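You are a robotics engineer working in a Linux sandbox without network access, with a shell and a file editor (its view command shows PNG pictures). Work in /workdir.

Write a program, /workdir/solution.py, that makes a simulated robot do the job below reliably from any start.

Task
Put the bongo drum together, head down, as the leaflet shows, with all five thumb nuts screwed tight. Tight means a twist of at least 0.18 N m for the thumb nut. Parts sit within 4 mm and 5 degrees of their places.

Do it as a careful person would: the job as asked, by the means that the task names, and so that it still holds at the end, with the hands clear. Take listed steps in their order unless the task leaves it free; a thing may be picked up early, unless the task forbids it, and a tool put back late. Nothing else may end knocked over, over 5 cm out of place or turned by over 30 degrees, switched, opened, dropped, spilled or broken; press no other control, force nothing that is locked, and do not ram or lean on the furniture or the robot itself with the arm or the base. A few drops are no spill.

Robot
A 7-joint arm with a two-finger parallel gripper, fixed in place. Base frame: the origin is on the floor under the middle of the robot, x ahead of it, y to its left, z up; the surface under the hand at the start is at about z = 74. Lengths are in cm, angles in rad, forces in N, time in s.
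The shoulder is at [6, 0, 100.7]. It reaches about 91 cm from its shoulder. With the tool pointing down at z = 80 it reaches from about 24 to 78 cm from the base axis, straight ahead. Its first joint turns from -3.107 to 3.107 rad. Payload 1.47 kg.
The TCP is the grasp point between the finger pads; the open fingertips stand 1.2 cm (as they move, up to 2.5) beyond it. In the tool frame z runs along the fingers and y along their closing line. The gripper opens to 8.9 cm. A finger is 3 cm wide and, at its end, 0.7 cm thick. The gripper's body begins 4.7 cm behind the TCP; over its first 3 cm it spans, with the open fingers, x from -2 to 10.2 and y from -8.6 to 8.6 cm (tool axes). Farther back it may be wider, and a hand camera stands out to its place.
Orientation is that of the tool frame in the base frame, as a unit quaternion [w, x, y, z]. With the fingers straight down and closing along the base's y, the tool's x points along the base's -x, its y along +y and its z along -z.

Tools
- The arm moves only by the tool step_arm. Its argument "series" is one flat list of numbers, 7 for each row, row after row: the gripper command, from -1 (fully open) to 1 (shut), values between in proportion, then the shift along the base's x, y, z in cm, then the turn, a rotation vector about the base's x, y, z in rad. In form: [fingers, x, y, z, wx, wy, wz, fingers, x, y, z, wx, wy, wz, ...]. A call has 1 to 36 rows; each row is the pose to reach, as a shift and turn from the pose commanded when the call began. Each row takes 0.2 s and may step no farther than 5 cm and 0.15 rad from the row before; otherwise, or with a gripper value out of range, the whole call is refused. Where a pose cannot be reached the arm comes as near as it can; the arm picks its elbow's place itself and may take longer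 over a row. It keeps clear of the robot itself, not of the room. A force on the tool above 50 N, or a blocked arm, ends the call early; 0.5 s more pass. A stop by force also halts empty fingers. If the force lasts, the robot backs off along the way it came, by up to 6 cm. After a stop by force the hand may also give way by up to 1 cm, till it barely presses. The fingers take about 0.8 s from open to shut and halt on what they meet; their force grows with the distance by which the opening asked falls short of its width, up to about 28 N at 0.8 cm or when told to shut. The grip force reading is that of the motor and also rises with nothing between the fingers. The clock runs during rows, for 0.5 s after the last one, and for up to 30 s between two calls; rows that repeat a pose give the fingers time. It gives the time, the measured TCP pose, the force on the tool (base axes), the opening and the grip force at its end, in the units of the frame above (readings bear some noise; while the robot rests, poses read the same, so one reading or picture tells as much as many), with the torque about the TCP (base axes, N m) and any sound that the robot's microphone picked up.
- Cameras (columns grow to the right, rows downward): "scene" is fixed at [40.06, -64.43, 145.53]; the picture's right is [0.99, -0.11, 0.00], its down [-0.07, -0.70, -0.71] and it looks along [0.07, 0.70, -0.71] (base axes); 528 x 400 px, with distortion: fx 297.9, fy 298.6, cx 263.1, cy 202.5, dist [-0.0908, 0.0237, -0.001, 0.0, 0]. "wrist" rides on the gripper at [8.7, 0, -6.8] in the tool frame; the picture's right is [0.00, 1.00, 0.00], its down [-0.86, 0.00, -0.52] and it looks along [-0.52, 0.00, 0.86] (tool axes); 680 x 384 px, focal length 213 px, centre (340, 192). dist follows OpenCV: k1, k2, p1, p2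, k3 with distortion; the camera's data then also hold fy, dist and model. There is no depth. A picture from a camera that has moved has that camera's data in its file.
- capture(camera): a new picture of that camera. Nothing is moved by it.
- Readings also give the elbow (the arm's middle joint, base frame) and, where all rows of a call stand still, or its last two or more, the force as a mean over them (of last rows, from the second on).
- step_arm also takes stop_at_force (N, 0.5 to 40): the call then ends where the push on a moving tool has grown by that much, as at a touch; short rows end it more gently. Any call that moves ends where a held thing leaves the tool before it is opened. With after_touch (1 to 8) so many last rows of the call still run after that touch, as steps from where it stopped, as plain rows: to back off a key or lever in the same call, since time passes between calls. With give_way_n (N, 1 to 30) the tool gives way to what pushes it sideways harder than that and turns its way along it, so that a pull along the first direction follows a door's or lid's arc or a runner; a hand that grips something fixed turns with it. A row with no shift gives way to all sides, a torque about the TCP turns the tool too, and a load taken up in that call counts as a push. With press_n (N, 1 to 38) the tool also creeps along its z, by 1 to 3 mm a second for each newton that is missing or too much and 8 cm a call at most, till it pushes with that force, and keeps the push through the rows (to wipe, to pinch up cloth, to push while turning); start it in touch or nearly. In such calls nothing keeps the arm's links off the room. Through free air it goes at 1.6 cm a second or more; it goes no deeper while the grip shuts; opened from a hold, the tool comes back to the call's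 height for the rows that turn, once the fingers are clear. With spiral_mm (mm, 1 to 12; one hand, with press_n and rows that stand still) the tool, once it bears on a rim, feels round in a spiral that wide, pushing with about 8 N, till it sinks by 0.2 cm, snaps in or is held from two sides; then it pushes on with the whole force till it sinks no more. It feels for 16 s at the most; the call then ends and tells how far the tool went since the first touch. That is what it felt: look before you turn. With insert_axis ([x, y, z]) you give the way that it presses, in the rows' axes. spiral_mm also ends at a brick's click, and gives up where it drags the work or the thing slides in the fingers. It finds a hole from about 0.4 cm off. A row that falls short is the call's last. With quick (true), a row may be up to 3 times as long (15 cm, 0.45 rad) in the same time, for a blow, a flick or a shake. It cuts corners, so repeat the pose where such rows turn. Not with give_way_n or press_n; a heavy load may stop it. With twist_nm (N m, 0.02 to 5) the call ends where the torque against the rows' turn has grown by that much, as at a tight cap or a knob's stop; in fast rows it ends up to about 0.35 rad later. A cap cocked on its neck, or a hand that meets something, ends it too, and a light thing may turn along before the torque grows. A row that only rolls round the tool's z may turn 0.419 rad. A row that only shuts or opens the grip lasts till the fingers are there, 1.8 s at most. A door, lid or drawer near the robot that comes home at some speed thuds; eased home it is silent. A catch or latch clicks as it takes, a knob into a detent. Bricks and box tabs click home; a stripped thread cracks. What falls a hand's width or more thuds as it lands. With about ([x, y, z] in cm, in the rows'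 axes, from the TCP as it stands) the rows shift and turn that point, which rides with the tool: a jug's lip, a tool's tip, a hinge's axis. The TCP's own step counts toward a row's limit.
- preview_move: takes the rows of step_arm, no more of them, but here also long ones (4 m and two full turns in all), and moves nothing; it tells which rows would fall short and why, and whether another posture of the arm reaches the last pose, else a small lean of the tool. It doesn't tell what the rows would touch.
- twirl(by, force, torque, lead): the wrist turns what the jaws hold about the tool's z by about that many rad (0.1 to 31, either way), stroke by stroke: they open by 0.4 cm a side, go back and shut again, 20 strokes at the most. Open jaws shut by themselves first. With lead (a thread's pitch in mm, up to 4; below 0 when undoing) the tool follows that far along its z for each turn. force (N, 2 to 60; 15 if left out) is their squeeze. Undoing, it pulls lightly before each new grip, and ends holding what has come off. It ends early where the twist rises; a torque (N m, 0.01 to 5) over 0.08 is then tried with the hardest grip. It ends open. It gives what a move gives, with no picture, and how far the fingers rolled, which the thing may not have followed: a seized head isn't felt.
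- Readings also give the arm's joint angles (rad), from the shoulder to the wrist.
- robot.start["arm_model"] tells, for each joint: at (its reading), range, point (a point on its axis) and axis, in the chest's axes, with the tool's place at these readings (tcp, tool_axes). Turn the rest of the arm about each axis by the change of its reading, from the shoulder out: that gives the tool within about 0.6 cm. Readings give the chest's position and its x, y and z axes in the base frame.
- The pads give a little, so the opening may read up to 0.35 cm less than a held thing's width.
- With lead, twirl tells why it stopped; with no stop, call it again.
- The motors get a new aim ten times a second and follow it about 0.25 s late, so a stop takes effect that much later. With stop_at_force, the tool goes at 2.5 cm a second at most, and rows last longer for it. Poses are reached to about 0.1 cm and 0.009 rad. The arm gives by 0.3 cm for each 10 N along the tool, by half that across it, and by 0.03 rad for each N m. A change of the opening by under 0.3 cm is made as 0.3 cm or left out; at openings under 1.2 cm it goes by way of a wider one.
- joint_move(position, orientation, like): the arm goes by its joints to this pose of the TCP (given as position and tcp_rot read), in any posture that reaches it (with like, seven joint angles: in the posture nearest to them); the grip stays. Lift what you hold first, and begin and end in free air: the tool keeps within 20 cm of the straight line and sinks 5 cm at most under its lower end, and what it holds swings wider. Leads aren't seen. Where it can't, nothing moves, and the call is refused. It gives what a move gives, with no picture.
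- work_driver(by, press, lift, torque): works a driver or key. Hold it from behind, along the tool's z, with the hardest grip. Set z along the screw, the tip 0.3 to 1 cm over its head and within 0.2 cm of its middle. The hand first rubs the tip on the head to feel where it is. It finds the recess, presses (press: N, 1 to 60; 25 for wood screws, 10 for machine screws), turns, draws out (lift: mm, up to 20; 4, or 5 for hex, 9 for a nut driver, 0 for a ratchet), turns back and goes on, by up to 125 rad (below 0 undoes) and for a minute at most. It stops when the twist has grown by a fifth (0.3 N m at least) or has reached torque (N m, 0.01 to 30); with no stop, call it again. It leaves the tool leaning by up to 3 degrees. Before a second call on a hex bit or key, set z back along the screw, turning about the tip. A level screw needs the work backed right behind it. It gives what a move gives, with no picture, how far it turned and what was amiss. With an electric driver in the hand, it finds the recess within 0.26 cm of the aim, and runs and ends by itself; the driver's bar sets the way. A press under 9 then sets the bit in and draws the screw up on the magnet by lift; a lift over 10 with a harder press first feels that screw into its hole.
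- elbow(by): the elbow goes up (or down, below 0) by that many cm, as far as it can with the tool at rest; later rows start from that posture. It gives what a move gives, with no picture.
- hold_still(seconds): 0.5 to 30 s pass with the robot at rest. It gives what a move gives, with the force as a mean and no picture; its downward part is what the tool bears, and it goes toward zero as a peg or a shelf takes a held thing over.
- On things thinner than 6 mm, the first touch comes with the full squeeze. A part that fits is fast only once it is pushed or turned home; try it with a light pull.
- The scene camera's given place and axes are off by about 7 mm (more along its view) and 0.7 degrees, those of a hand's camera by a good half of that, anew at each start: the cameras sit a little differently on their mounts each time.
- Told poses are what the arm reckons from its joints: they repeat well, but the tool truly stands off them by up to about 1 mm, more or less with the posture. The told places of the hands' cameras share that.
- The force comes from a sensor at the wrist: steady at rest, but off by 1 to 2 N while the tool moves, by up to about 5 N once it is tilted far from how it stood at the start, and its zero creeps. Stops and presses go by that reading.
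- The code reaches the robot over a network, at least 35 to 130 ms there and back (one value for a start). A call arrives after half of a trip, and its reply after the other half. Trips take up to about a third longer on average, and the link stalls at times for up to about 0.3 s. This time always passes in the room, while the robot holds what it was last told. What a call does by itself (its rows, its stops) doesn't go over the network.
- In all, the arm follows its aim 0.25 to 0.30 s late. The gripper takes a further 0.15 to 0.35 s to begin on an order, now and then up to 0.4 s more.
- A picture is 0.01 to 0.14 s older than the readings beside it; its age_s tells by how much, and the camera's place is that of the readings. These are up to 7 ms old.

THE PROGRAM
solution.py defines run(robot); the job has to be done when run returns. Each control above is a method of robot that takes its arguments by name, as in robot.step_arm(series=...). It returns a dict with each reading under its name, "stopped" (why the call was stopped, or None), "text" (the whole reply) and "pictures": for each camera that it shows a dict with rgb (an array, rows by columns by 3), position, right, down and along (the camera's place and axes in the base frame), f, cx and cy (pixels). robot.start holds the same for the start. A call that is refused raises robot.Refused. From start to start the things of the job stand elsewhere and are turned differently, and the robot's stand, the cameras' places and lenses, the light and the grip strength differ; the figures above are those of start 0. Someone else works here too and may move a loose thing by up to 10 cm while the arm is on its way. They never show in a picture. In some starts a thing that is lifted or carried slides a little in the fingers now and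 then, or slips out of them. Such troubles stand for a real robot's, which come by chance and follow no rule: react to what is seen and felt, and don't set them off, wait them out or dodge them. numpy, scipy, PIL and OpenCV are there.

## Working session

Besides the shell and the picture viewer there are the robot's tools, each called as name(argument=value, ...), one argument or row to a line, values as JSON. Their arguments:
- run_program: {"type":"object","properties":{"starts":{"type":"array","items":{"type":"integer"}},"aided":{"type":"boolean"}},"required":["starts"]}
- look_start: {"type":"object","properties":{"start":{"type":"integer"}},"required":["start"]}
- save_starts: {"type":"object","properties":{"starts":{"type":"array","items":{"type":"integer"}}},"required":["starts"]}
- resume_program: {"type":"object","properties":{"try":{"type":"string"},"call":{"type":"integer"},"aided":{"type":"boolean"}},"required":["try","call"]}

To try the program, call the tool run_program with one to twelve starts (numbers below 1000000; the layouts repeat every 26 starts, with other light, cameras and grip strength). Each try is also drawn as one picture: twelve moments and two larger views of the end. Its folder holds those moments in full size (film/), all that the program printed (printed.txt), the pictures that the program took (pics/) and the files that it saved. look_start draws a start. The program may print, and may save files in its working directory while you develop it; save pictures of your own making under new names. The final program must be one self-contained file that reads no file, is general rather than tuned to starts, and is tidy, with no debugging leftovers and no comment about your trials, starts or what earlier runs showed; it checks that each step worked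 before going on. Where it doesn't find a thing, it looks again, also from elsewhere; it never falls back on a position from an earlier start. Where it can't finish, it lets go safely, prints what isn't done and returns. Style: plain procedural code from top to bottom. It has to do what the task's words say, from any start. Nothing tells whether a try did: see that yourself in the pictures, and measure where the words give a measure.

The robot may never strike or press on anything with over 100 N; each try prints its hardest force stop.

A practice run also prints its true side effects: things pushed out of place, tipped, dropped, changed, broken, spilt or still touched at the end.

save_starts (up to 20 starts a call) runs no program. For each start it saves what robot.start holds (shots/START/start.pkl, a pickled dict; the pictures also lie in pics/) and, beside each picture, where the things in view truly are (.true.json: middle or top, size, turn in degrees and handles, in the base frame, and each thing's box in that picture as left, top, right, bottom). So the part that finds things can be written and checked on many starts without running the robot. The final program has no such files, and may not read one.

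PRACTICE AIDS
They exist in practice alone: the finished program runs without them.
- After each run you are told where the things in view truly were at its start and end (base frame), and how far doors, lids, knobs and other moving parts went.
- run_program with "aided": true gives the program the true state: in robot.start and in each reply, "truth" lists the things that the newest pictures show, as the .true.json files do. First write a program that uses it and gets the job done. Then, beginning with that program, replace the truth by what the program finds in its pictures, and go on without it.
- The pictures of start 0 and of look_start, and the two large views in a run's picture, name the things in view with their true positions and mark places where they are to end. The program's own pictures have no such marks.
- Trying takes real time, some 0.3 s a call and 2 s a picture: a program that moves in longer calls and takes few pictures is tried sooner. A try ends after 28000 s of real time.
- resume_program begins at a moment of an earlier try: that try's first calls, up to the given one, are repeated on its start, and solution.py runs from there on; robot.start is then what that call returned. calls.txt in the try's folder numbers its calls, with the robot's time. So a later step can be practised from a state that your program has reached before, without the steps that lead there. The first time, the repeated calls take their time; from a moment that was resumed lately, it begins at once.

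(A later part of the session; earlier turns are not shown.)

```bash
cd /workdir; cat src/10_top.py src/20_arm.py src/30_shapes.py
```

```text
"""Puts the bongo drum together, head down: head, shell, bottom ring, spacers, thumb nuts.

Lengths are in cm, angles in rad. A pose is a 4 x 4 matrix in the base frame. A part's own
frame has its origin in the middle of its underside, with z up and x towards a lug or an eye.
"""
from contextlib import suppress
from itertools import product
from types import SimpleNamespace

import cv2
import numpy as np
from scipy.optimize import least_squares
from scipy.spatial import ConvexHull
from scipy.spatial.transform import Rotation

# The robot
SHOULDER = np.array([6.0, 0.0, 100.7])
MAST = np.array([-9.0, 15.0])    # the upright post on the robot's stand
ELBOW_ROLL = 0.45                # what the last joint makes up for when the elbow is out
FULL_OPENING = 8.9
JOINT_RANGE = np.transpose([(-2.95, 2.95), (-1.9, 1.9), (-2.9, 2.9), (0.62, 3.1), (-1.9, 1.9), (-0.3, 2.0),
                            (-2.7, 2.7)])   # as far as they are used
FINGER = ((0.8, 0.5, 0), (1.35, 3.5, 0.5), (2.4, 4.8, 3.5), (3.7, 9.0, 4.8))   # thickness, back, front
HAND_BODY = (((-2.0, 2.8), (-5, 5), (-9, -4.7)), ((-3.6, 3.6), (-5, 5), (-15, -9)),
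             ((-5.3, -3.6), (-1.5, 1.5), (-11.6, -8.3)))
CAMERA_BODY = (((7.4, 10.3), (-1.2, 1.2), (-9.7, -6.7)),
               ((3.6, 5.8), (-0.5, 0.5), (-12.5, -10)), ((5.8, 7.4), (-0.5, 0.5), (-11, -8.8)))
HAND_CORNERS = ((10.3, 0, -6.7), (-5.3, 0, -8.3))
WRIST_BODY = (((-5, 5), (-5, 5), (-27, -15)), ((-9, 9), (-9, 9), (-35, -26)))

# The parts
LUG_CIRCLE = 10.4
PITCH_ANGLE = 2 * np.pi / 5
CIRCLES = {"hoop": (0.9, (7.18, 8.7, 9.4)), "head": (1.9, (8.5,)), "shell": (12.5, (5.45, 6.27)),
           "ring": (1.8, (5.45, 7.2)), "spacer": (0.9, (0.5, 1.0)), "nut": (1.5, (0.42, 1.38)),
           "standing spacer": (1.8, (1.0,)), "standing nut": (1.4, (1.4,))}
TONES = {"standing spacer": (0, 1, 0), "standing nut": (0, 1, -1)}   # bright, and yellow
SMALL = ("spacer", "nut")
COUNT = {"hoop": 1, "head": 1, "shell": 1, "ring": 1, "spacer": 5, "nut": 5}
STUD_TIP = 16.8
THREAD_TOP = 15.7                # where a nut comes to rest before it is turned
THREAD_LEAD = 1.25               # mm
TIGHT = 0.26                     # N m
SEAT = {"head": 0.6, "shell": 0.9, "ring": 12.2, "spacer": 14.0, "nut": 14.9}   # over the bench
# Where a part is taken: radius, height of the fingertips, thickness, slope of the wall, opening before
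GRIPS = {"hoop": (LUG_CIRCLE, 11.2, 1.4, 0, 3.6), "head": (8.17, 0.7, 0.7, 0, 3.0),
         "shell": (6.1, 9.7, 0.85, 0.1, 3.4), "ring": (6.35, 0.2, 1.7, 0, 4.0),
         "spacer": (0, 0.1, 2.0, 0, 3.8), "nut": (0, 0.25, 2.7, 0, 4.4), "upturned nut": (0, 0.15, 2.7, 0, 4.4),
         "standing spacer": (0, 0.35, 2.0, 0, 3.8), "standing nut": (0, 0.6, 2.7, 0, 4.4)}
ANY_LEAN = (0, 0.1, -0.1, 0.2, -0.2, 0.3, -0.3, 0.4, -0.4, 0.5, 0.6, 0.7, 0.8)
LEAN_RANGE = np.array([-0.62, 1.0])   # how far the hand can lean with its fingertips on the bench
LEANS = {"hoop": (0,), "head": (0.14,), "upturned nut": (*LEAN_RANGE[::-1], *ANY_LEAN)}
CROSSWISE = (0, 2, 4, 1, 3)
# Where a part's colour is taken (radius, height, radius on the bench), and the limits of its log ratios
TINTS = {"hoop": ((5.5, 0, 12.5), (-0.3, 0.25), (-0.12, 0.12), (-0.1, 0.1)),
         "head": ((5.0, 0.2, 11), (0.0, 0.7), (-0.08, 0.25), (0.09, 0.45)),
         "shell": ((5.85, 12.5, 10.5), (-1.5, 0.4), (0.2, 1.2), (0.0, 0.7)),
         "ring": ((6.3, 1.8, 9.5), (-1.6, -0.12), (-0.1, 0.18), (-0.1, 0.13)),
         "spacer": ((0.75, 0.9, 1.9), (0.15, 1.2), (-0.14, 0.14), (-0.06, 0.16)),
         "nut": ((0.9, 1.5, 2.5), (-1.0, 1.2), (-0.15, 0.6), (0.25, 2.0)),
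         "standing spacer": ((0.25, 1.8, 2.4), (0.1, 1.2), (-0.14, 0.14), (-0.06, 0.16)),
         "standing nut": ((0.5, 1.4, 3.0), (-1.3, 1.2), (-0.15, 0.7), (0.25, 2.0))}
LEAST_VOTE = {"hoop": 0.33, "head": 0.45, "shell": 0.4, "ring": 0.33, "spacer": 0.7, "nut": 0.55,
              "standing spacer": 0.15, "standing nut": 0.35}
SURE = {"hoop": 0.4, "head": 0.55, "shell": 0.5, "ring": 0.35, "spacer": 0.55, "nut": 0.5,
        "upturned nut": 0.5, "standing spacer": 0.45, "standing nut": 0.52}
# Plays for fit(), along and about x, y and z: of a part on the bench, and of one on its seat
LYING = (2, 2, 0, 0, 0, 0.2)
NEARBY = (0.5, 0.5, 0, 0, 0, 0.04)
STANDING = (0.3, 0.3, 0, 0, 0, 0.12)
SEAT_PLAY = {"spacer": (0.08, 0.08, 0.05, 0, 0, 0), "nut": (0.08, 0.08, 0.3, 0, 0, 0),
             "any": (0.3, 0.3, 0.3, 0.03, 0.03, 0.02)}

# The camera
EDGE_NOISE = 4.0                 # grey levels per pixel
SIGHT = 55.0                     # how far off a part can be made out

# The room
BENCH = 74.0
CRUISE = 106.0                   # the TCP's height for looking over the bench
OVER = 96.0                      # the TCP's height for moves across the drum
CARRY = BENCH + STUD_TIP + 2.5   # the same for a held part's underside
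STUD_REACH = 67.8                # how far from the shoulder the upright hand can work on a stud

job = SimpleNamespace()


class Trouble(Exception):
    """A step has not worked."""


# ---------------------------------------------------------------- poses

def pose(position=(0, 0, 0), turn=(0, 0, 0)):
    matrix = np.eye(4)
    matrix[:3, :3] = cv2.Rodrigues(np.array(turn, float))[0]
    matrix[:3, 3] = position
    return matrix


def spun(angle):
    return pose(turn=(0, 0, angle))


def shifted(matrix, x=0.0, y=0.0, z=0.0):
    return pose((x, y, z)) @ matrix


def placed(matrix, points):
    return np.asarray(points) @ matrix[:3, :3].T + matrix[:3, 3]


def apart(one, other):
    """How far two poses lie apart, seen from above."""
    return np.linalg.norm((one - other)[:2, 3])


def turn_between(start, end):
    return Rotation.from_matrix(end[:3, :3] @ start[:3, :3].T).as_rotvec()


def wrap(angle):
    return (angle + np.pi) % (2 * np.pi) - np.pi


def heading(angle):
    return np.array([np.cos(angle), np.sin(angle), 0.0])


def bearing_of(point):
    return np.arctan2(point[1] - SHOULDER[1], point[0] - SHOULDER[0])


def range_of(point):
    return np.hypot(point[1] - SHOULDER[1], point[0] - SHOULDER[0])


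def hand_down(position, facing, lean=0.0):
    """Fingers down, camera looking towards `facing`; a lean above 0 lifts the camera."""
    return pose(position, (0, 0, facing)) @ pose(turn=(0, np.pi + lean, 0))


def facing_of(tool):
    return np.arctan2(-tool[0, 1], tool[1, 1])


def roll_of(tool):
    """About where the last joint stands at this pose."""
    return wrap(bearing_of(tool[:3, 3]) - facing_of(tool) - np.pi + ELBOW_ROLL * job.elbow_out)


def rolled(position, roll):
    """The upright hand at a position, with the last joint at about `roll`."""
    return hand_down(position, bearing_of(position) - roll - np.pi + ELBOW_ROLL * job.elbow_out)


def polar(distance, bearing, z):
    return SHOULDER * (1, 1, 0) + distance * heading(bearing) + (0, 0, z)


# ---------------------------------------------------------------- the arm

def arm_at(angles):
    """The tool's pose, and a point and the direction of each joint's axis."""
    model = job.robot.start["arm_model"]
    frame, points, axes = pose((0, 0, SHOULDER[2])), [], []
    for angle, at, point, axis in zip(angles, model["at"], model["point"], model["axis"]):
        points.append(placed(frame, point))
        axes.append(frame[:3, :3] @ axis)
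        joint = pose(turn=np.multiply(axis, angle - at))
        joint[:3, 3] = point - joint[:3, :3] @ point
        frame = frame @ joint
    tool = pose(model["tcp"])
    tool[:3, :3] = np.transpose(model["tool_axes"])
    return frame @ tool, np.array(points), np.array(axes)


def solve_arm(tool, guess=None, swing=None):
    """Joint angles for a pose, or None. With `swing`, the elbow is about that far right of the arm's plane."""
    distance, bearing = range_of(tool[:3, 3]), bearing_of(tool[:3, 3])
    right, aside = heading(bearing - np.pi / 2), (swing or 0) * min((84 - distance) / 36, 1)
    if job.elbow_out:
        twist, slant, steady = np.clip(3.9 - distance / 20, 0.6, 2.6), 0.4, 0.0
    else:
        twist, slant, steady = -aside / 20, -0.3, 0.2
    angles = np.array([bearing - twist, slant, twist, 1.7, 0, 1.3, roll_of(tool)]) if guess is None else guess
    for count in range(20):
        now, points, axes = arm_at(angles)
        miss = np.r_[tool[:3, 3] - now[:3, 3], 30 * turn_between(now, tool)]
        if count > 7 and np.linalg.norm(miss) < 0.1:
            return angles
        elbow = np.cross(axes, points[3] - points) @ right * (np.arange(7) < 3)
        slopes = np.vstack([np.cross(axes, now[:3, 3] - points).T, 30 * axes.T,
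                            0.1 * elbow, steady * np.eye(7)[2], 0.3 * np.eye(7)])
        wishes = np.array([0.1 * (aside - (points[3] - SHOULDER) @ right), steady * (twist - angles[2])])
        wishes *= count < 10 and swing is not None
        step = np.linalg.lstsq(slopes, np.r_[miss, wishes, np.zeros(7)], rcond=None)[0]
        angles = np.clip(angles + step / max(1, np.abs(step).max() / 0.4), *JOINT_RANGE)
    return None


def mast_gap(angles):
    """How near the upper arm and the forearm come to the mast."""
    points = arm_at(angles)[1]
    limbs = np.linspace(points[[1, 3]], points[[3, 4]], 9)
    return np.linalg.norm(limbs[..., :2] - MAST, axis=-1).min()


def posture(*tools):
    """Joint angles for the first pose, from which the others follow smoothly and off the mast; or None."""
    swings = (12, 16, 20, 26) if job.elbow_out else (0, 4, -4, 8, -8, 12, -12)
    for swing in swings:
        first = solve_arm(tools[0], None, swing)
        postures = [first] + [solve_arm(tool, first, swing) for tool in tools[1:] if first is not None]
        if all(angles is not None and np.abs(angles - first)[4:].max() < 0.8 for angles in postures):
            if min(map(mast_gap, postures)) > 11.5:
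                return first
        elif swing == swings[0]:
            break
    return None


def within_reach(tool):
    """The pose itself, or one moved towards the arm's middle range till it can be reached."""
    inward = heading(bearing_of(tool[:3, 3])) * np.sign(45 - range_of(tool[:3, 3]))
    for distance in range(0, 24, 2):
        if posture(shifted(tool, *distance * inward)) is not None:
            return shifted(tool, *distance * inward)
    return None


def note(reply):
    """Keeps the newest readings, and notices when a held part has gone."""
    w, x, y, z = reply["tcp_rot"]
    job.tool = pose(reply["position"], Rotation.from_quat([x, y, z, w]).as_rotvec())
    job.angles, job.width = np.array(reply["joint angles"]), reply["gripper_width"]
    if job.held and job.width < job.held.width - 0.4:
        job.dropped, job.held, job.doubtful = job.held, None, job.tool[:3, 3]
        raise Trouble(f"the {job.dropped.kind} has slipped from the fingers")
    return reply


def run_rows(rows, **options):
    """Runs rows of (shift, turn) with the present grip."""
    series = [float(value) for row in rows for value in (job.grip, *row)]
    return note(job.robot.step_arm(series=series, **options))


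def set_fingers(opening):
    job.grip = 1 - 2 * opening / FULL_OPENING
    run_rows([np.zeros(6)])


def move(goal, pace=4.0, **options):
    """Goes straight to a pose, at most `pace` cm a row, and comes to rest there."""
    way = np.r_[(goal - job.tool)[:3, 3], turn_between(job.tool, goal)]
    count = int(max(np.linalg.norm(way[:3]) / pace, np.linalg.norm(way[3:]) / 0.13)) + 1
    count = min(count, 35)
    run_rows([way * min(row / count, 1) for row in range(1, count + 2)], **options)


def check_arrival(goal):
    if np.linalg.norm((goal - job.tool)[:3, 3]) > 1.0:
        raise Trouble("the hand didn't get to its place")


def travel(goal, **options):
    """Goes straight through free air."""
    move(goal, **options)
    check_arrival(goal)


def underside():
    """Points on the underside of the held part, or between the fingertips; in the tool frame."""
    if job.held:
        return placed(job.hold, [RADIUS[job.held.kind] * heading(angle) for angle in np.arange(8) * np.pi / 4])
    return np.array([(0, 0, 2.5)])


def load_at(tool):
    """The middle of what the hand holds, at the height of the lowest point of both."""
    points = placed(tool, np.vstack([HAND_CORNERS, underside()]))
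    return np.r_[points[len(HAND_CORNERS):, :2].mean(0), points[:, 2].min()]


def route(last, count):
    """Poses and postures on the way to a last one: the joints turn evenly, the load keeps to an arc."""
    start, end = (np.array([range_of(point), bearing_of(point), point[2]])
                  for point in (load_at(arm_at(angles)[0]) for angles in (job.angles, last)))
    stops = []
    for share in np.arange(1, count) / count:
        guess = job.angles + share * (last - job.angles)
        tool, (distance, bearing, z) = arm_at(guess)[0], start + share * (end - start)
        tool = shifted(tool, *polar(max(distance, 36), bearing, z) - load_at(tool))
        angles = solve_arm(tool, guess)
        if angles is not None:
            stops.append((tool, angles))
    return stops


def is_direct(start, end):
    """Whether the joints can go straight between two postures: no sagging, no wide swing, no mast."""
    way = np.linspace(start, end, 7)
    track = np.array([load_at(arm_at(angles)[0]) for angles in way])
    stray = np.linalg.norm(track - np.linspace(track[0], track[-1], 7), axis=1).max()
    return stray < 5 and track[:, 2].min() > track[[0, -1], 2].min() - 0.6 and min(map(mast_gap, way)) > 9.5


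def move_joints(tool, angles):
    x, y, z, w = Rotation.from_matrix(tool[:3, :3]).as_quat().tolist()
    note(job.robot.joint_move(position=tool[:3, 3].tolist(), orientation=[w, x, y, z], like=angles.tolist()))
    check_arrival(tool)


def cross(goal, *later):
    """Goes over the parts to a pose, in a posture that suits the later poses too."""
    last = posture(goal, *later)
    if last is None:
        raise Trouble("a pose is out of reach")
    for count in (1, 2, 3, 4, 6, 9):
        stops = route(last, count) + [(goal, last)]
        postures = [job.angles] + [angles for _, angles in stops]
        free = count == 9 and not job.held and job.tool[2, 3] > CRUISE - 3
        if free or all(map(is_direct, postures, postures[1:])):
            with suppress(job.robot.Refused):
                for tool, angles in stops:
                    move_joints(tool, angles)
                return
    for tool, _ in route(last, 8) + [(goal, last)]:
        travel(tool, pace=3.0)


def swing_elbow_out():
    """Takes up postures with the elbow well to the right, for work on the side of the mast."""
    tool = hand_down(polar(59, 0.8, CRUISE), 0.8 + np.pi)
    cross(tool)
    job.elbow_out = True
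    move_joints(tool, posture(tool))


def go_up(distance, pace=4.0):
    """Goes up, and towards the middle range where the arm doesn't reach straight up."""
    above = shifted(job.tool, z=distance)
    reached = within_reach(above)
    if distance > 0.3:
        move(above if reached is None else reached, pace)


def rise(height=OVER):
    """Takes the fingers off what is between them, and the hand up till it's over everything."""
    if job.tool[2, 3] < OVER - 4:
        move(shifted(job.tool, z=4.0))
    go_up(height - job.tool[2, 3])


# ---------------------------------------------------------------- shapes

def rim(radius, z, side=0, at=(0, 0), arc=np.pi, middle=0.0):
    """Points of a level circular edge: place, direction, side it is seen from, bulge."""
    count = int(6 + arc * (6 + 3 * radius))
    angles = middle + arc * (2 * np.arange(count) + 1 - count) / count
    out = np.c_[np.cos(angles), np.sin(angles), np.zeros(count)]
    seen_from = side * out if side else np.tile((0, 0, 1), (count, 1))
    return np.c_[radius * out + (*at, z), np.cross((0, 0, 1), out), seen_from, np.zeros(count)]


def line(start, end, seen_from=(0, 0, 1), bulge=0.0, count=8):
    """Points of a straight edge; with a bulge, one outline of a rod round that line."""
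    way = np.subtract(end, start) / np.linalg.norm(np.subtract(end, start))
    return np.c_[np.linspace(start, end, count), np.tile((*way, *seen_from, bulge), (count, 1))]


def edges_at(where, *edges):
    edges, turn = np.vstack(edges), where[:3, :3].T
    return np.c_[placed(where, edges[:, :3]), edges[:, 3:6] @ turn, edges[:, 6:9] @ turn, edges[:, 9]]


def fivefold(*edges):
    return np.vstack([edges_at(spun(k * PITCH_ANGLE), *edges) for k in range(5)])


def rod(radius, low, high):
    return np.vstack([line((LUG_CIRCLE, 0, low), (LUG_CIRCLE, 0, high), bulge=bulge)
                      for bulge in (radius, -radius)])


def on_edge(radius, thickness, *rims):
    """The edges of a disc that stands on the bench with its axis along x, given those of a face."""
    ends = [(side * thickness / 2, 0, radius) for side in (-1, 1)]
    return np.vstack([line(*ends, bulge=side * radius, count=5) for side in (-1, 1)]
                     + [edges_at(pose(end, (0, np.sign(end[0]) * np.pi / 2, 0)), *rims) for end in ends])


def silhouette(*edges):
    """Edges with no side to be seen from: they count only on the part's outline."""
    return np.vstack(edges) * np.repeat((1, 1, 0, 1), (3, 3, 3, 1))


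NEAR, FAR = 1, -1
LUG = (LUG_CIRCLE, 0)
STUDS = fivefold(rod(0.39, 13.8, 16.3))
POSTS_OUTLINE = fivefold(rod(0.7, 9.0, 13.0))
EYE = rim(1.2, 1.8, at=LUG, arc=2.2)
RING_BODY = np.vstack([rim(5.5, 1.8), fivefold(
    rim(7.2, 1.8, arc=0.48, middle=np.pi / 5), line((7.4, 0.78, 1.8), (9.2, 0.78, 1.8), count=4),
    line((7.4, -0.78, 1.8), (9.2, -0.78, 1.8), count=4))])
EDGES = {
    "lugs": STUDS,
    "hoop": np.vstack([rim(7.2, 0.6), rim(9.41, 1.32), STUDS, POSTS_OUTLINE]),
    "head": np.vstack([rim(8.52, 1.9), rim(8.48, 0.05, NEAR), rim(7.82, 0.37, FAR)]),
    "shell": np.vstack([rim(6.26, 12.5), rim(5.49, 12.5), rim(7.71, 0.1, NEAR)]),
    "ring": np.vstack([RING_BODY, fivefold(EYE, rim(0.47, 1.8, at=LUG))]),
    "spacer": np.vstack([rim(1.01, 0.9), rim(1.0, 0, NEAR), rim(0.44, 0.85)]),
    "nut": np.vstack([rim(1.365, 1.5), rim(1.35, 0.4, NEAR), rim(0.38, 1.5)]),
    "upturned nut": np.vstack([rim(1.365, 1.1), rim(1.35, 0, NEAR), rim(0.38, 1.5),
                               rim(0.85, 1.5, NEAR), rim(0.85, 1.1, NEAR)]),
    "standing nut": silhouette(on_edge(1.35, 1.1, rim(1.35, 0)),
                               edges_at(pose((0.95, 0, 1.35), (0, np.pi / 2, 0)), rim(0.85, 0))),
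    "standing spacer": on_edge(1.0, 0.9, rim(1.0, 0), rim(1.0, 0, NEAR)),
}
# The edges that a part still shows on the finished drum
SEATED_EDGES = {"head": EDGES["head"], "shell": EDGES["shell"], "ring": np.vstack([RING_BODY, fivefold(EYE)]),
                "spacer": np.vstack([rim(1.01, 0.9), rim(1.0, 0, NEAR)]),
                "nut": np.vstack([rim(1.365, 1.5), rim(1.35, 0.4, NEAR)])}
LUGS = [LUG_CIRCLE * heading(k * PITCH_ANGLE)[:2] for k in range(5)]
# What the hand must keep off, as upright tubes: x, y, inner radius, outer radius, top
POSTS = [(*lug, 0, radius, top) for lug in LUGS for radius, top in ((1.1, 1.3), (0.7, 13.3), (0.4, STUD_TIP))]
SOLIDS = {
    "lugs": POSTS,
    "hoop": POSTS + [(0, 0, 7.2, 9.4, 1.0)],
    "head": [(0, 0, 0, 8.5, 0.4), (0, 0, 7.8, 8.5, 1.9)],
    "shell": [(0, 0, 5.45, 6.4, 12.5), (0, 0, 5.8, 7.2, 9.5), (0, 0, 6.5, 7.9, 5.5)],
    "ring": [(0, 0, 5.5, 7.2, 1.8)] + [(*lug * out, 0, 1.2, 1.8) for lug in LUGS for out in (0.8, 1)],
    "spacer": [(0, 0, 0, 1.0, 0.9)],
    "nut": [(0, 0, 0, 1.4, 1.5)],
    "upturned nut": [(0, 0, 0, 1.4, 1.5)],
    "standing spacer": [(0, 0, 0, 1.1, 2.0)],
    "standing nut": [(0, 0, 0, 1.5, 2.7)],
}
RADIUS = {shape: max(np.hypot(x, y) + outer for x, y, _, outer, _ in tubes) for shape, tubes in SOLIDS.items()}


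def fingertip(opening):
    """How far the fingertips stand beyond the TCP."""
    return np.sqrt(5.5 ** 2 - (opening / 2 - 0.9) ** 2) - 3.0


def hand_blocks(opening):
    """The gripper as boxes in the tool frame: ((x, x), (y, y), (z, z))."""
    tip, blocks = fingertip(opening), list(HAND_BODY)
    for side in (-1, 1):
        for thickness, back, front in FINGER:
            across = side * opening / 2, side * (opening / 2 + thickness)
            blocks.append(((-1.5, 1.5), across, (tip - back, tip - front)))
        blocks.append(((-1.2, 1.2), (side * 5, side * (5.9 + 0.3 * opening)), (-8.5, -4.3)))   # the knuckle
    return blocks


def block_points(block, spacing):
    """A grid of points on a box's faces."""
    ticks = [np.linspace(a, b, int(abs(b - a) / spacing) + 2) for a, b in block]
    grid = np.stack(np.meshgrid(*ticks), -1).reshape(-1, 3)
    return grid[np.any((grid == grid[0]) | (grid == grid[-1]), axis=1)]
```

```bash
cd /workdir; cat src/40_vision.py src/50_plan.py
```

```text
# ---------------------------------------------------------------- seeing

def make_view(picture):
    axes = np.transpose([picture["right"], picture["down"], picture["along"]])
    rgb = cv2.GaussianBlur(picture["rgb"].astype(np.float32), (0, 0), 0.6)
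    view = SimpleNamespace(
        told=pose(picture["position"], Rotation.from_matrix(axes).as_rotvec()),
        f=picture["f"], middle=np.array([picture["cx"], picture["cy"]]), rgb=np.rint(rgb).astype(np.uint8),
        slopes=[cv2.Scharr(rgb, -1, *way).astype(np.int16) for way in ((1, 0), (0, 1))],
        open=np.zeros(rgb.shape[:2], np.float32))
    view.open[3:-3, 3:-3] = 1
    for block in hand_blocks(job.width):
        blank(view, placed(job.tool, block_points(block, 2.0)))
    return view


def blank(view, points):
    """Marks the area that some points span as hidden in a view."""
    pixels, local = project(view, points)
    if np.any(local[:, 2] > 1.5):
        hull = cv2.convexHull(pixels[local[:, 2] > 1.5].astype(np.int32))
        cv2.fillConvexPoly(view.open, hull, 0)
        cv2.polylines(view.open, [hull], True, 0, 5 if job.hoop else 25)


def blank_part(view, part):
    for x, y, inner, outer, top in SOLIDS[part.kind]:
        for start in np.arange(0, 2 * np.pi, 0.3):
            blank(view, placed(part.pose, [(x, y, z) + radius * heading(angle) for z in (0, top)
                                           for radius in (inner, outer) for angle in (start, start + 0.3)]))


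def look():
    return make_view(job.robot.capture(camera="wrist")["pictures"]["wrist"])


def camera_of(view):
    return view.told @ job.mount


def project(view, points):
    """Pixels of points, and the points in the camera's frame."""
    local = placed(np.linalg.inv(camera_of(view)), points)
    pixels = view.middle + view.f * local[..., :2] / np.maximum(local[..., 2:], 0.05)
    return np.where(local[..., 2:] > 1, pixels, -99), local


def sample(image, pixels, method=cv2.INTER_LINEAR):
    grid = np.atleast_2d(pixels).astype(np.float32).reshape(len(pixels), -1, 2)
    return cv2.remap(image, grid, None, method).astype(np.float32).reshape(pixels.shape[:-1] + image.shape[2:])


def outline(view, edges, where):
    """The edge points that a view shows: their places, pixels and normals in the picture."""
    points = placed(where, edges[:, :3])
    way, seen_from = edges[:, 3:6] @ where[:3, :3].T, edges[:, 6:9] @ where[:3, :3].T
    sight = camera_of(view)[:3, 3] - points
    sight /= np.linalg.norm(sight, axis=1, keepdims=True)
    aside = np.cross(way, sight)
    spread = np.linalg.norm(aside, axis=1) + 1e-9
    points = points + aside * (edges[:, 9] / spread)[:, None]
    pixels = project(view, points)[0]
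    along = project(view, points + 0.01 * way)[0] - pixels
    normals = along[:, ::-1] * (1, -1) / (np.linalg.norm(along, axis=1, keepdims=True) + 1e-9)
    if seen_from.any():
        shown = np.sum(sight * seen_from, 1) > 0.15
    else:
        hull = cv2.convexHull(pixels.astype(np.float32))
        shown = np.array([cv2.pointPolygonTest(hull, pixel, True) < 0.15 for pixel in pixels.tolist()])
    shown &= (spread > 0.3) & (sample(view.open, pixels) > 0.99)
    return points[shown], pixels[shown], normals[shown]


def edge_strength(view, pixels, normals):
    """The picture's slope across and along the expected edges."""
    x, y = (sample(slope, pixels, cv2.INTER_CUBIC) / 32 for slope in view.slopes)
    nx, ny = normals[..., :1], normals[..., 1:]
    return np.linalg.norm(x * nx + y * ny, axis=-1), np.linalg.norm(x * ny - y * nx, axis=-1)


def edge_offsets(view, pixels, normals, reach):
    """How far along its normal each pixel's edge lies, and how much it is to be trusted."""
    steps = np.arange(-reach - 0.5, reach + 0.6, 0.5)
    across, along = edge_strength(view, pixels[:, None] + steps[:, None] * normals[:, None],
                                  normals[:, None])
    left, top, right = across[:, :-2], across[:, 1:-1], across[:, 2:]
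    peaks = (top > left) & (top >= right) & (top > 1.5 * along[:, 1:-1])
    trust = peaks * top ** 2 / (top ** 2 + EDGE_NOISE ** 2)
    best = np.arange(len(pixels)), np.argmax(trust / (1 + (steps[1:-1] / reach) ** 2), axis=1)
    fraction = 0.25 * (left - right)[best] / np.minimum((left - 2 * top + right)[best], -1e-6)
    return steps[1:-1][best[1]] + np.clip(fraction, -0.25, 0.25), trust[best]


def agreement(edges, where, views):
    """How well the views' edges agree with a pose (up to 1), and on how many points."""
    total, count = 0.0, 0
    for view in views:
        _, pixels, normals = outline(view, edges, where)
        if len(pixels):
            across, along = edge_strength(view, pixels, normals)
            total += np.sum((across ** 2 - along ** 2) / (across ** 2 + along ** 2 + EDGE_NOISE ** 2))
            count += len(pixels)
    return total / (count + 5), count


def fit(parts, views, play, pivot=None, calibrate=False, reaches=(4, 3, 2, 1.5, 1.5), first=0.0):
    """Moves the parts' poses till their edges lie on those in the views. Gives the move, in plays.

    `play` says how far each may be off along and about the axes of `pivot`, or its own, and
    `first` by how many plays to move it first. With `calibrate`, the camera's place on its mount
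    is fitted as well.
    """
    plays = np.r_[np.tile(play, len(parts)), np.repeat((1.0, 0.02), 3) * calibrate] + 1e-6
    moved, step = np.zeros(len(plays)), plays * first
    for reach in (*reaches, None):
        moved += step
        frames = [part.pose if pivot is None else pivot for part in parts]
        for part, frame, change in zip(parts, frames, step.reshape(-1, 6)):
            part.pose = frame @ pose(change[:3], change[3:]) @ np.linalg.inv(frame) @ part.pose
        job.mount = job.mount @ pose(step[-6:-3], step[-3:]) if calibrate else job.mount
        if reach is None:
            return moved / plays
        normal, pull = np.diag(plays ** -2.0), -moved * plays ** -2.0
        for index, (part, frame) in enumerate(zip(parts, frames)):
            columns = np.r_[6 * index:6 * index + 6, -6:0]
            for view in views:
                points, pixels, normals = outline(view, part.edges, part.pose)
                if len(points) < 5:
                    continue
                offsets, trust = edge_offsets(view, pixels, normals, reach)
                local = project(view, points)[1]
                seen = np.c_[normals * view.f, -np.sum(normals * (pixels - view.middle), 1)]
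                seen /= local[:, 2:]
                own = seen @ camera_of(view)[:3, :3].T @ frame[:3, :3]
                lever = placed(np.linalg.inv(frame), points)
                slopes = np.c_[own, np.cross(lever, own), -seen, -np.cross(local, seen)]
                weights = trust / (1 + (offsets / (0.4 * reach)) ** 2)
                normal[np.ix_(columns, columns)] += slopes.T * weights @ slopes
                pull[columns] += slopes.T * weights @ offsets
        step = np.linalg.solve(normal, pull)


def fit_widely(part, views, play, pivot=None, tries=200):
    """Fits a part from many first guesses within its play, and keeps the best. Gives its agreement."""
    before, results = part.pose, []
    guesses = np.random.default_rng(0).normal(size=(tries, 12)) * np.linspace(0, 1.5, tries)[:, None]
    for guess in guesses:
        part.pose = before
        moved = fit([part], views, play, pivot, first=guess)
        score = agreement(part.edges, part.pose, views)[0]
        results.append((score - 0.004 * moved @ moved, score, part.pose))
    _, score, part.pose = max(results, key=lambda result: result[0])
    return score


def votes_for(view, shape, centre, half, cell, floor):
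    """A map round `centre` of how well the view shows a part's top circles, or its patch of colour; 0 if unseen."""
    height, radii = CIRCLES[shape]
    border = int(max(radii) / cell) + 2
    ticks = cell * np.arange(-int(half / cell) - border, int(half / cell) + border + 1)
    x, y = np.meshgrid(centre[0] + ticks, centre[1] + ticks)
    pixels, local = project(view, np.dstack([x, y, np.full_like(x, floor + height)]))
    flat = sample(view.rgb, pixels)
    shown = cv2.erode(sample(view.open, pixels), None) * (local[..., 2] < SIGHT)
    if shape in TONES:
        tone = np.log(flat + 5) @ np.float32(TONES[shape])
        patches = cv2.morphologyEx(tone, cv2.MORPH_TOPHAT, np.ones((3 * border, 3 * border)))
        return cv2.GaussianBlur(patches * shown, (0, 0), border / 2.5)[border:-border, border:-border]
    along_x, along_y = cv2.Scharr(flat, -1, 1, 0) / 32, cv2.Scharr(flat, -1, 0, 1) / 32
    xx, yy, xy = (np.sum(a * b, 2) for a, b in ((along_x, along_x), (along_y, along_y), (along_x, along_y)))
    scale = shown / (xx + yy + (EDGE_NOISE * cell * view.f / np.maximum(local[..., 2], 5)) ** 2)
    x, y = np.meshgrid(*[cell * np.arange(-border, border + 1)] * 2)
    rings = sum(np.exp(-0.5 * ((np.hypot(x, y) - radius) / (0.6 * cell)) ** 2) for radius in radii)
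    rings, angles = rings / rings.sum(), 2 * np.arctan2(y, x)
    votes = (cv2.filter2D(scale * (xx - yy), -1, rings * np.cos(angles))
             + cv2.filter2D(scale * 2 * xy, -1, rings * np.sin(angles)))
    share = cv2.filter2D(shown, -1, rings)
    return (votes / np.maximum(share, 0.7))[border:-border, border:-border]


def has_colour(view, kind, spot, floor):
    """Whether a part at a spot has its kind's brightness, redness and yellowness, against the bench round it."""
    (radius, height, around), *limits = TINTS[kind]
    colours = []
    for circle in (rim(radius, floor + height, at=spot), rim(around, floor, at=spot)):
        pixels = project(view, circle[:, :3])[0]
        pixels = pixels[sample(view.open, pixels) > 0.99]
        if len(pixels) < 4:
            return False
        colours.append(np.log(np.median(sample(view.rgb, pixels), 0) + 5))
    red, green, blue = colours[0] - colours[1]
    return all(low < value < high for value, (low, high) in zip((green, red - green, green - blue), limits))


def sightings(view, kind, centre, half, floor=BENCH):
    """The places within `half` of `centre` where a view shows a part of this kind."""
    cell = 0.125 if RADIUS[kind] < 2 else 0.25
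    half = cell * int(half / cell)
    votes = votes_for(view, kind, centre, half, cell, floor)
    found = []
    for row, column in np.argwhere((votes == cv2.dilate(votes, np.ones((15, 15)))) & (votes > LEAST_VOTE[kind])):
        spot = centre[:2] + cell * np.array([column, row]) - half
        if has_colour(view, kind, spot, floor):
            found.append(SimpleNamespace(view=view, spot=spot, vote=votes[row, column]))
    return found


def new_part(shape, where):
    return SimpleNamespace(kind=shape.split()[-1], shape=shape, pose=where, edges=EDGES[shape],
                           lug=None, seat=None, rounds=0, balked=False)


def spot_parts(kind, views, floor=BENCH):
    """The parts of a kind on which two views or more agree, the surest first."""
    seen = []
    for view in views:
        camera = camera_of(view)
        seen += sightings(view, kind, camera[:3, 3] + 20 * camera[:3, 2], 45, floor)
    parts = []
    while seen:
        spots = np.array([one.spot for one in seen])
        together = np.linalg.norm(spots[:, None] - spots, axis=2) < (1.8 if RADIUS[kind] < 2 else 3.0)
        support = together @ np.array([one.vote ** 3 for one in seen])
        group = together[np.argmax(support)]
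        if group.sum() > 1:
            parts.append(new_part(kind, pose((*spots[group].mean(0), floor))))
            parts[-1].seen = [one for one, inside in zip(seen, group) if inside]
            parts[-1].support = support.max()
        seen = [one for one, inside in zip(seen, group) if not inside]
    return parts


def calibrate_roughly(parts):
    """Fits the camera's place on its mount so that the views agree on where the parts are."""
    marks = [(index, one.view, project(one.view, (*one.spot, BENCH + CIRCLES[part.kind][0]))[0])
             for index, part in enumerate(parts) for one in part.seen]
    tops = np.array([part.pose[:3, 3] + (0, 0, CIRCLES[part.kind][0]) for part in parts])

    def misses(values):
        job.mount = pose(values[:3], 0.02 * values[3:6])
        tops[:, :2] = values[6:].reshape(-1, 2)
        return np.concatenate([values[:6]] + [project(view, tops[index])[0] - pixel
                                              for index, view, pixel in marks])

    misses(least_squares(misses, np.r_[np.zeros(6), tops[:, :2].ravel()], loss="soft_l1", f_scale=0.5).x)
    for part, top in zip(parts, tops):
        part.pose[:2, 3] = top[:2]


def turn_to_lugs(part, views):
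    """Finds which way the lugs of the hoop, or the eyes of the ring, point."""
    turns = [part.pose @ spun(angle) for angle in np.arange(-PITCH_ANGLE / 2, PITCH_ANGLE / 2, 0.015)]
    part.pose = max(turns, key=lambda where: agreement(part.edges, where, views)[0])


# ---------------------------------------------------------------- planning

def everything(but=None):
    return [part for part in [job.hoop] + job.fitted + job.loose if part is not but]


def on_stud(lug):
    """The small parts on a stud, from the bottom up."""
    return [part for part in job.fitted if part.lug == lug]


def footprint(shape, where):
    """Points all over a part's underside."""
    return placed(where, np.vstack([rim(radius, 0, at=(x, y))[:, :3] for x, y, inner, outer, _ in SOLIDS[shape]
                                    for radius in np.arange(outer, inner, -0.9)]))


def clearance(points, parts):
    """The least distance from the points to the parts, which count as reaching down to the bench."""
    least = 10.0
    for part in parts:
        x, y, inner, outer, top = np.transpose(SOLIDS[part.shape])
        local = placed(np.linalg.inv(part.pose), points)
        local = local[(local[:, 2] < top.max() + 4) & (np.hypot(*local.T[:2]) < RADIUS[part.shape] + 4)]
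        radius = np.hypot(local[:, :1] - x, local[:, 1:2] - y)
        aside = np.maximum(np.maximum(inner - radius, radius - outer), 0)
        least = np.min(np.hypot(aside, np.maximum(local[:, 2:] - top, 0)), initial=least)
    return least


def beyond_job(points):
    """How far each point lies outside the area that the job's parts take up."""
    return np.max(points[:, :2] @ job.area[:, :2].T + job.area[:, 2], axis=1)


def choose(tools, opening, obstacles, straight, lift, load, room=0.2):
    """The best of some poses, with the hand at least `room` cm clear of everything; or None.

    Also gives the pose, `lift` cm higher, from which to come down to it, upright for the last
    `straight` cm. `load` holds the points of a part that goes that way with the hand.
    """
    hand = np.vstack([block_points(block, 0.7) for block in hand_blocks(opening) + list(CAMERA_BODY)]
                     + [block_points(block, 1.5) for block in WRIST_BODY])
    costs = {}
    for index, tool in enumerate(tools):
        points = placed(tool, hand)
        if abs(roll_of(tool)) > 2.65 or clearance(points[::17], obstacles) < room:
            continue
        gap = clearance(points, obstacles)
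        if gap > room:
            straying = np.max(beyond_job(points) - 0.45 * (points[:, 2] - BENCH))
            costs[index] = (1 / min(gap, 3) + 0.2 * max(straying, 0) + 0.03 * roll_of(tool) ** 2
                            + 0.004 * abs(range_of(tool[:3, 3]) - 45) + 2 * max(bearing_of(tool[:3, 3]) - 1.75, 0))
    for tool in (tools[index] for index in sorted(costs, key=costs.get)):
        near = shifted(tool, z=straight)
        above = None if posture(near, tool) is None else within_reach(shifted(tool, z=lift))
        if above is None or posture(above, near, tool) is None:
            continue
        points = np.vstack([placed(near, hand), load + (0, 0, straight)])
        if all(clearance(points + share * (above - near)[:3, 3], obstacles) > 0.15
               for share in (0.2, 0.4, 0.6, 0.8)):
            return tool, above
    return None


def grip_on(shape, azimuth, side, lean, offset):
    """A tool pose in the part's frame, with the fingers closing along a radius, `offset` cm aside of it."""
    radius, height, thickness, slope, _ = GRIPS[shape]
    spot = pose((radius, 0, height + (1.5 * np.sign(lean) - offset) * np.sin(lean)), (0, -slope, 0))
    return (spun(azimuth) @ spot @ hand_down((0, 0, 0), side * np.pi / 2, lean)
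            @ pose((offset, 0, -fingertip(thickness))))


def plan_grip(part):
    """A grip on a part, as upright as its place allows, and the pose from which to come down."""
    lift, load = CARRY - part.pose[2, 3], footprint(part.shape, part.pose)
    leans = LEANS.get(part.shape, ANY_LEAN)
    slants = [(lean, 0.0) for lean in leans]
    if part.kind in SMALL:
        azimuths = (-np.pi / 2, np.pi / 2) if "standing" in part.shape else np.arange(0, 2 * np.pi, 0.13)
        ways = [(azimuth, 1) for azimuth in azimuths]
        # A leaning finger takes it with its lower corner; in a tight place, with any part of its end.
        slants = [(lean, np.clip(lean / 0.4, -1.5, 1.5)) for lean in leans]
        spare = SOLIDS[part.shape][0][4] - GRIPS[part.shape][1] - 0.35
        slants += [(lean, offset) for lean, offset in product(ANY_LEAN, (0, 0.6, -0.6, 1.2, -1.2))
                   if (1.5 * np.sign(lean) - offset) * np.sin(lean) < spare]
    elif part.kind == "hoop":
        nearest = min(range(5), key=lambda k: range_of(placed(part.pose, (*LUGS[k], 0))))
        ways, lift, load = [(nearest * PITCH_ANGLE, side) for side in np.arange(0, 4, 0.25)], 9.0, load[:0]
    else:
        step = PITCH_ANGLE if part.kind == "ring" else PITCH_ANGLE / 8
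        ways = [(azimuth, side) for azimuth in np.arange(step / 2, 2 * np.pi, step) for side in (-1, 1)]
    for room, slant in product((0.6, 0.2), slants):
        grips = [part.pose @ grip_on(part.shape, *way, *slant) for way in ways]
        plan = choose(grips, GRIPS[part.shape][4], everything(but=part), 4.0, lift, load, room)
        if plan:
            return plan
    raise Trouble(f"there's no way to take the {part.kind}")


def seat_of(kind, lug=None):
    """Where a part belongs, in the hoop's frame."""
    return pose((*(LUGS[lug] if kind in SMALL else (0, 0)), SEAT[kind]))


def tool_for(where):
    """The tool pose that brings the held part to a pose."""
    return where @ np.linalg.inv(job.hold)


def plan_putting(where, obstacles, straight, load=np.zeros((0, 3)), room=0.2):
    """As choose(), for bringing the held part to a pose, in any turn that comes to the same."""
    kind = job.held.kind
    step = {"head": 0.025, "ring": PITCH_ANGLE}.get(kind, 0.13)
    tools = [tool_for(where @ spun(angle)) for angle in np.arange(0, 2 * np.pi - 0.01, step)]
    return choose(tools, GRIPS[kind][2] + 1.2, obstacles, straight, CARRY - where[2, 3], load, room)
```

```bash
cd /workdir; cat src/60_find.py
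```

```text
# ---------------------------------------------------------------- finding things

def sweep(distance, bearings, side):
    """Views from an arc round the robot, looking along it to the left (side 1) or right (-1)."""
    rise(CRUISE - 2)
    views = []
    for bearing in np.radians(bearings):
        tool = hand_down(polar(distance, bearing, CRUISE), bearing + side * np.pi / 2)
        if posture(tool) is not None:
            cross(tool)
            views.append(look())
    return views


def bench_views(distance):
    bearings = np.degrees(bearing_of(job.hoop.pose[:3, 3])) + np.arange(-80, 61, 20)
    return sweep(distance, bearings, 1) + sweep(distance + 6, bearings[::-1] + 10, -1)


def views_round(spot, count):
    """Views from over a spot, with the camera on different sides of it."""
    rise()
    rolls = np.linspace(-np.pi, np.pi, 2 * count + 1)[1::2] * (1 if roll_of(job.tool) < 0 else -1)
    views = []
    for roll in np.clip(rolls, -2.4, 2.4):
        tool = within_reach(rolled((*spot[:2], OVER), roll))
        if tool is not None:
            cross(tool)
            views.append(look())
    return views


def near_views(part, views):
    return [view for view in views if np.linalg.norm(view.told[:3, 3] - part.pose[:3, 3]) < 50]


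def survey():
    """Finds the parts, and with them the camera's true place on the hand."""
    job.mount = np.eye(4)
    views = []
    for distance in (46, 36, 54):
        views += sweep(distance, range(-100, 101, 25), 1) + sweep(distance + 8, range(90, -61, -25), -1)
        hoops = spot_parts("hoop", views)
        if hoops:
            break
    else:
        raise Trouble("the hoop isn't to be seen")
    if bearing_of(hoops[0].pose[:3, 3]) > 1.0:
        swing_elbow_out()
        views += sweep(54, (120, 100), -1)
    views += views_round(hoops[0].pose[:3, 3], 4)
    parts = [part for kind, count in COUNT.items() for part in spot_parts(kind, views)[:count]]
    calibrate_roughly(parts)
    for _ in range(2):
        for part in parts:
            if part.kind in ("hoop", "ring"):
                turn_to_lugs(part, near_views(part, views))
            if part.kind not in SMALL:
                fit_widely(part, near_views(part, views), NEARBY, tries=30)
        fit(parts, views, LYING, calibrate=True, reaches=(2, 1.5, 1.5, 1.5))
    if parts[0].kind != "hoop" or fit_widely(parts[0], views[-4:], NEARBY) < SURE["hoop"]:
        raise Trouble("the hoop can't be made out")
    job.hoop, *job.loose = parts
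    taken = np.vstack([footprint(part.kind, part.pose) for part in parts])
    grid = np.array(list(product(*map(np.arange, taken.min(0)[:2], taken.max(0)[:2], (3, 3)), [BENCH])))
    job.area = ConvexHull(taken[:, :2]).equations
    job.places = [(part.kind, part.pose) for part in job.loose] + [
        ("spacer", pose(spot)) for spot in grid[beyond_job(grid) < -3]]
    job.area = ConvexHull(np.vstack([taken, SHOULDER])[:, :2]).equations
    job.doubtful = job.hoop.pose[:3, 3]


def still_wanted(kind):
    return COUNT[kind] - sum(part.kind == kind for part in job.fitted)


def find_loose(kind, views):
    """What may be parts of a kind on the bench, each fitted to the views. Small ones may stand on edge."""
    found, sure = spot_parts(kind, views)[:2 * still_wanted(kind)], [job.hoop]
    for part in found:
        if kind == "ring":
            turn_to_lugs(part, near_views(part, views))
        if fit_widely(part, near_views(part, views), NEARBY, tries=30) > 0.8:
            sure.append(part)
    for part in spot_parts("standing " + kind, views) if kind in SMALL else ():
        spot = part.pose[None, :3, 3]
        if beyond_job(spot)[0] < 9 and range_of(spot[0]) > 15 and clearance(spot, sure) > 0.3:
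            turns = np.arange(0, 2 * np.pi if kind == "nut" else np.pi, 0.4)
            found.append(max((new_part(part.shape, part.pose @ spun(turn)) for turn in turns),
                             key=lambda trial: fit_widely(trial, near_views(part, views), STANDING, tries=8)))
    return found


def trust_in(part, views):
    """A part's agreement with the views near it; 0 unless two of them show it."""
    near = near_views(part, views)
    showing = sum(agreement(part.edges, part.pose, [view])[0] > 0.8 * SURE[part.shape] for view in near)
    return agreement(part.edges, part.pose, near)[0] * (showing > 1)


def renew_loose(views):
    """Brings the list of loose parts up to date. One that is out of view gives way only to a clear find."""
    renewed = []
    for kind in filter(still_wanted, SEAT):
        ranking = [(trust_in(part, views), part) for part in find_loose(kind, views)]
        for part in (part for part in job.loose if part.kind == kind):
            score, count = agreement(part.edges, part.pose, near_views(part, views))
            if count < len(part.edges):
                ranking.append((0.75, part))
            elif score > SURE[part.shape] / 2:
                ranking.append((max(score, SURE[part.shape]), part))
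        kept = []
        for score, part in sorted(ranking, key=lambda entry: 0.15 * ("standing" in entry[1].shape) - entry[0]):
            if score >= SURE[part.shape] and all(apart(part.pose, other.pose) > 1.8 for other in kept):
                kept.append(part)
        renewed += kept[:still_wanted(kind)]
    job.loose = renewed


def next_loose(kind):
    """The loose part of a kind that has most room round it; looked for if none is known."""
    for distance in (46, 58, 34, None):
        parts = [part for part in job.loose if part.kind == kind]
        if parts:
            return max(parts, key=lambda part: (
                part.shape == kind, clearance(placed(part.pose, [(0, 0, 0.5)]), everything(but=part))))
        if distance:
            renew_loose(bench_views(distance))
    raise Trouble(f"no loose {kind} is to be seen")


def confirm(part):
    """Measures a part in a new picture. Seen at a slant, the boss of a nut shows if it is upside down."""
    before, views = part.pose, [look()]
    play = STANDING if "standing" in part.shape else (0.3, 0.3, 0, 0, 0, 0.02)
    score = fit_widely(part, views, play, tries=30)
    if part.shape == "nut" and job.tool[2, 0] < 0.35:
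        other = new_part("upturned nut", before)
        upturned = fit_widely(other, views, play, tries=30)
        if upturned > score - 0.08:
            score, part.shape, part.pose, part.edges = upturned, other.shape, other.pose, other.edges
    if score < SURE[part.shape] or apart(part.pose, before) > 1.0:
        job.loose = [other for other in job.loose if other is not part]
        raise Trouble(f"the {part.kind} isn't where it was")


def move_drum(hoop_pose):
    job.hoop.pose = hoop_pose
    for part in job.fitted:
        part.pose = hoop_pose @ part.seat


def drum_edges():
    """The edges by which the drum, as far as it's built, is measured; in the hoop's frame."""
    if still_wanted("shell"):
        return np.vstack([STUDS, POSTS_OUTLINE, rim(9.41, 1.32)] + [rim(7.2, 0.6)] * still_wanted("head"))
    if still_wanted("ring"):
        return np.vstack([STUDS, STUDS, POSTS_OUTLINE])
    edges = [edges_at(part.seat, RING_BODY) for part in job.fitted if part.kind == "ring"]
    for lug in range(5):
        parts, turn = on_stud(lug), spun(lug * PITCH_ANGLE)
        if parts:
            edges.append(edges_at(parts[-1].seat, SEATED_EDGES[parts[-1].kind]))
        else:
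            edges.append(edges_at(shifted(turn, z=SEAT["ring"]), EYE))
        if len(parts) < 2:
            edges += [edges_at(turn, rod(0.39, 14.4 + 0.9 * len(parts), 16.4))] * 2
    return np.vstack(edges)


def fit_drum(views, play, tries=100):
    """Fits the drum's place to some views. Gives their agreement with it."""
    job.hoop.edges = drum_edges()
    score = fit_widely(job.hoop, views, (play, play, 0, 0, 0, play / 10), tries=tries)
    move_drum(job.hoop.pose)
    return score


def measure_drum():
    """Measures the drum's place from all round, after a search if it has gone. Gives the views."""
    views, before = views_round(job.hoop.pose[:3, 3], 3), job.hoop.pose
    if fit_drum(views, 0.6) > 0.62 or fit_drum(views, 1.5, 300) > SURE["hoop"]:
        return views
    move_drum(before)
    top = max([job.hoop] + [part for part in job.fitted if part.kind not in SMALL], key=lambda part: part.pose[2, 3])
    kind, floor = top.kind, top.pose[2, 3]
    for distance in (46, 58, 34):
        views += bench_views(distance)
        for found in spot_parts(kind, views, floor)[:2]:
            job.hoop.pose = shifted(before, *(found.pose - before)[:2, 3])
            close = views_round(job.hoop.pose[:3, 3], 3)
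            turn_to_lugs(job.hoop, close)
            if fit_drum(close, 0.6) > SURE["hoop"]:
                return close
    move_drum(before)
    raise Trouble("the drum isn't to be seen")


def review(part, views):
    """Looks for a part on its seat, and then counts it as fitted, as loose or as lost."""
    job.fitted = [other for other in job.fitted if other is not part]
    seat = seat_of(part.kind, part.lug)
    part.pose, part.edges = job.hoop.pose @ part.seat, SEATED_EDGES[part.kind]
    bare = part.kind == "head" and not any(has_colour(view, "head", part.pose[:2, 3], BENCH) for view in views)
    if bare or fit_widely(part, views, SEAT_PLAY.get(part.kind, SEAT_PLAY["any"]), tries=40) < 0.4:
        return f"the {part.kind} isn't on the drum"
    found = np.linalg.inv(job.hoop.pose) @ part.pose
    miss = (found - seat)[:3, 3]
    if part.kind not in SMALL and (np.linalg.norm(miss) > 0.35 or found[2, 2] < np.cos(0.06)):
        job.loose.append(part)
        return f"the {part.kind} doesn't sit right"
    job.fitted.append(part)
    part.seat = seat if part.kind in SMALL else found
    if part.kind == "nut" and miss[2] > 0.3:
        part.seat, part.rounds = shifted(seat, z=miss[2]), 0
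    return None


def inspect():
    """Measures the drum, and checks the uppermost parts on it. Gives the views."""
    views = measure_drum()
    job.doubtful = job.hoop.pose[:3, 3]
    uppermost = [on_stud(lug)[-1] for lug in range(5) if on_stud(lug)] or job.fitted[-1:]
    if any(apart(part.pose, job.hoop.pose) < 8 for part in job.loose):
        uppermost = []
    faults = []
    for part in uppermost:
        fault = review(part, views)
        if fault and part.kind in SMALL:
            fault = review(part, views_round(placed(job.hoop.pose, part.seat[:3, 3]), 2))
        faults += [fault] * bool(fault)
    if faults:
        raise Trouble(", and ".join(faults))
    return views
```

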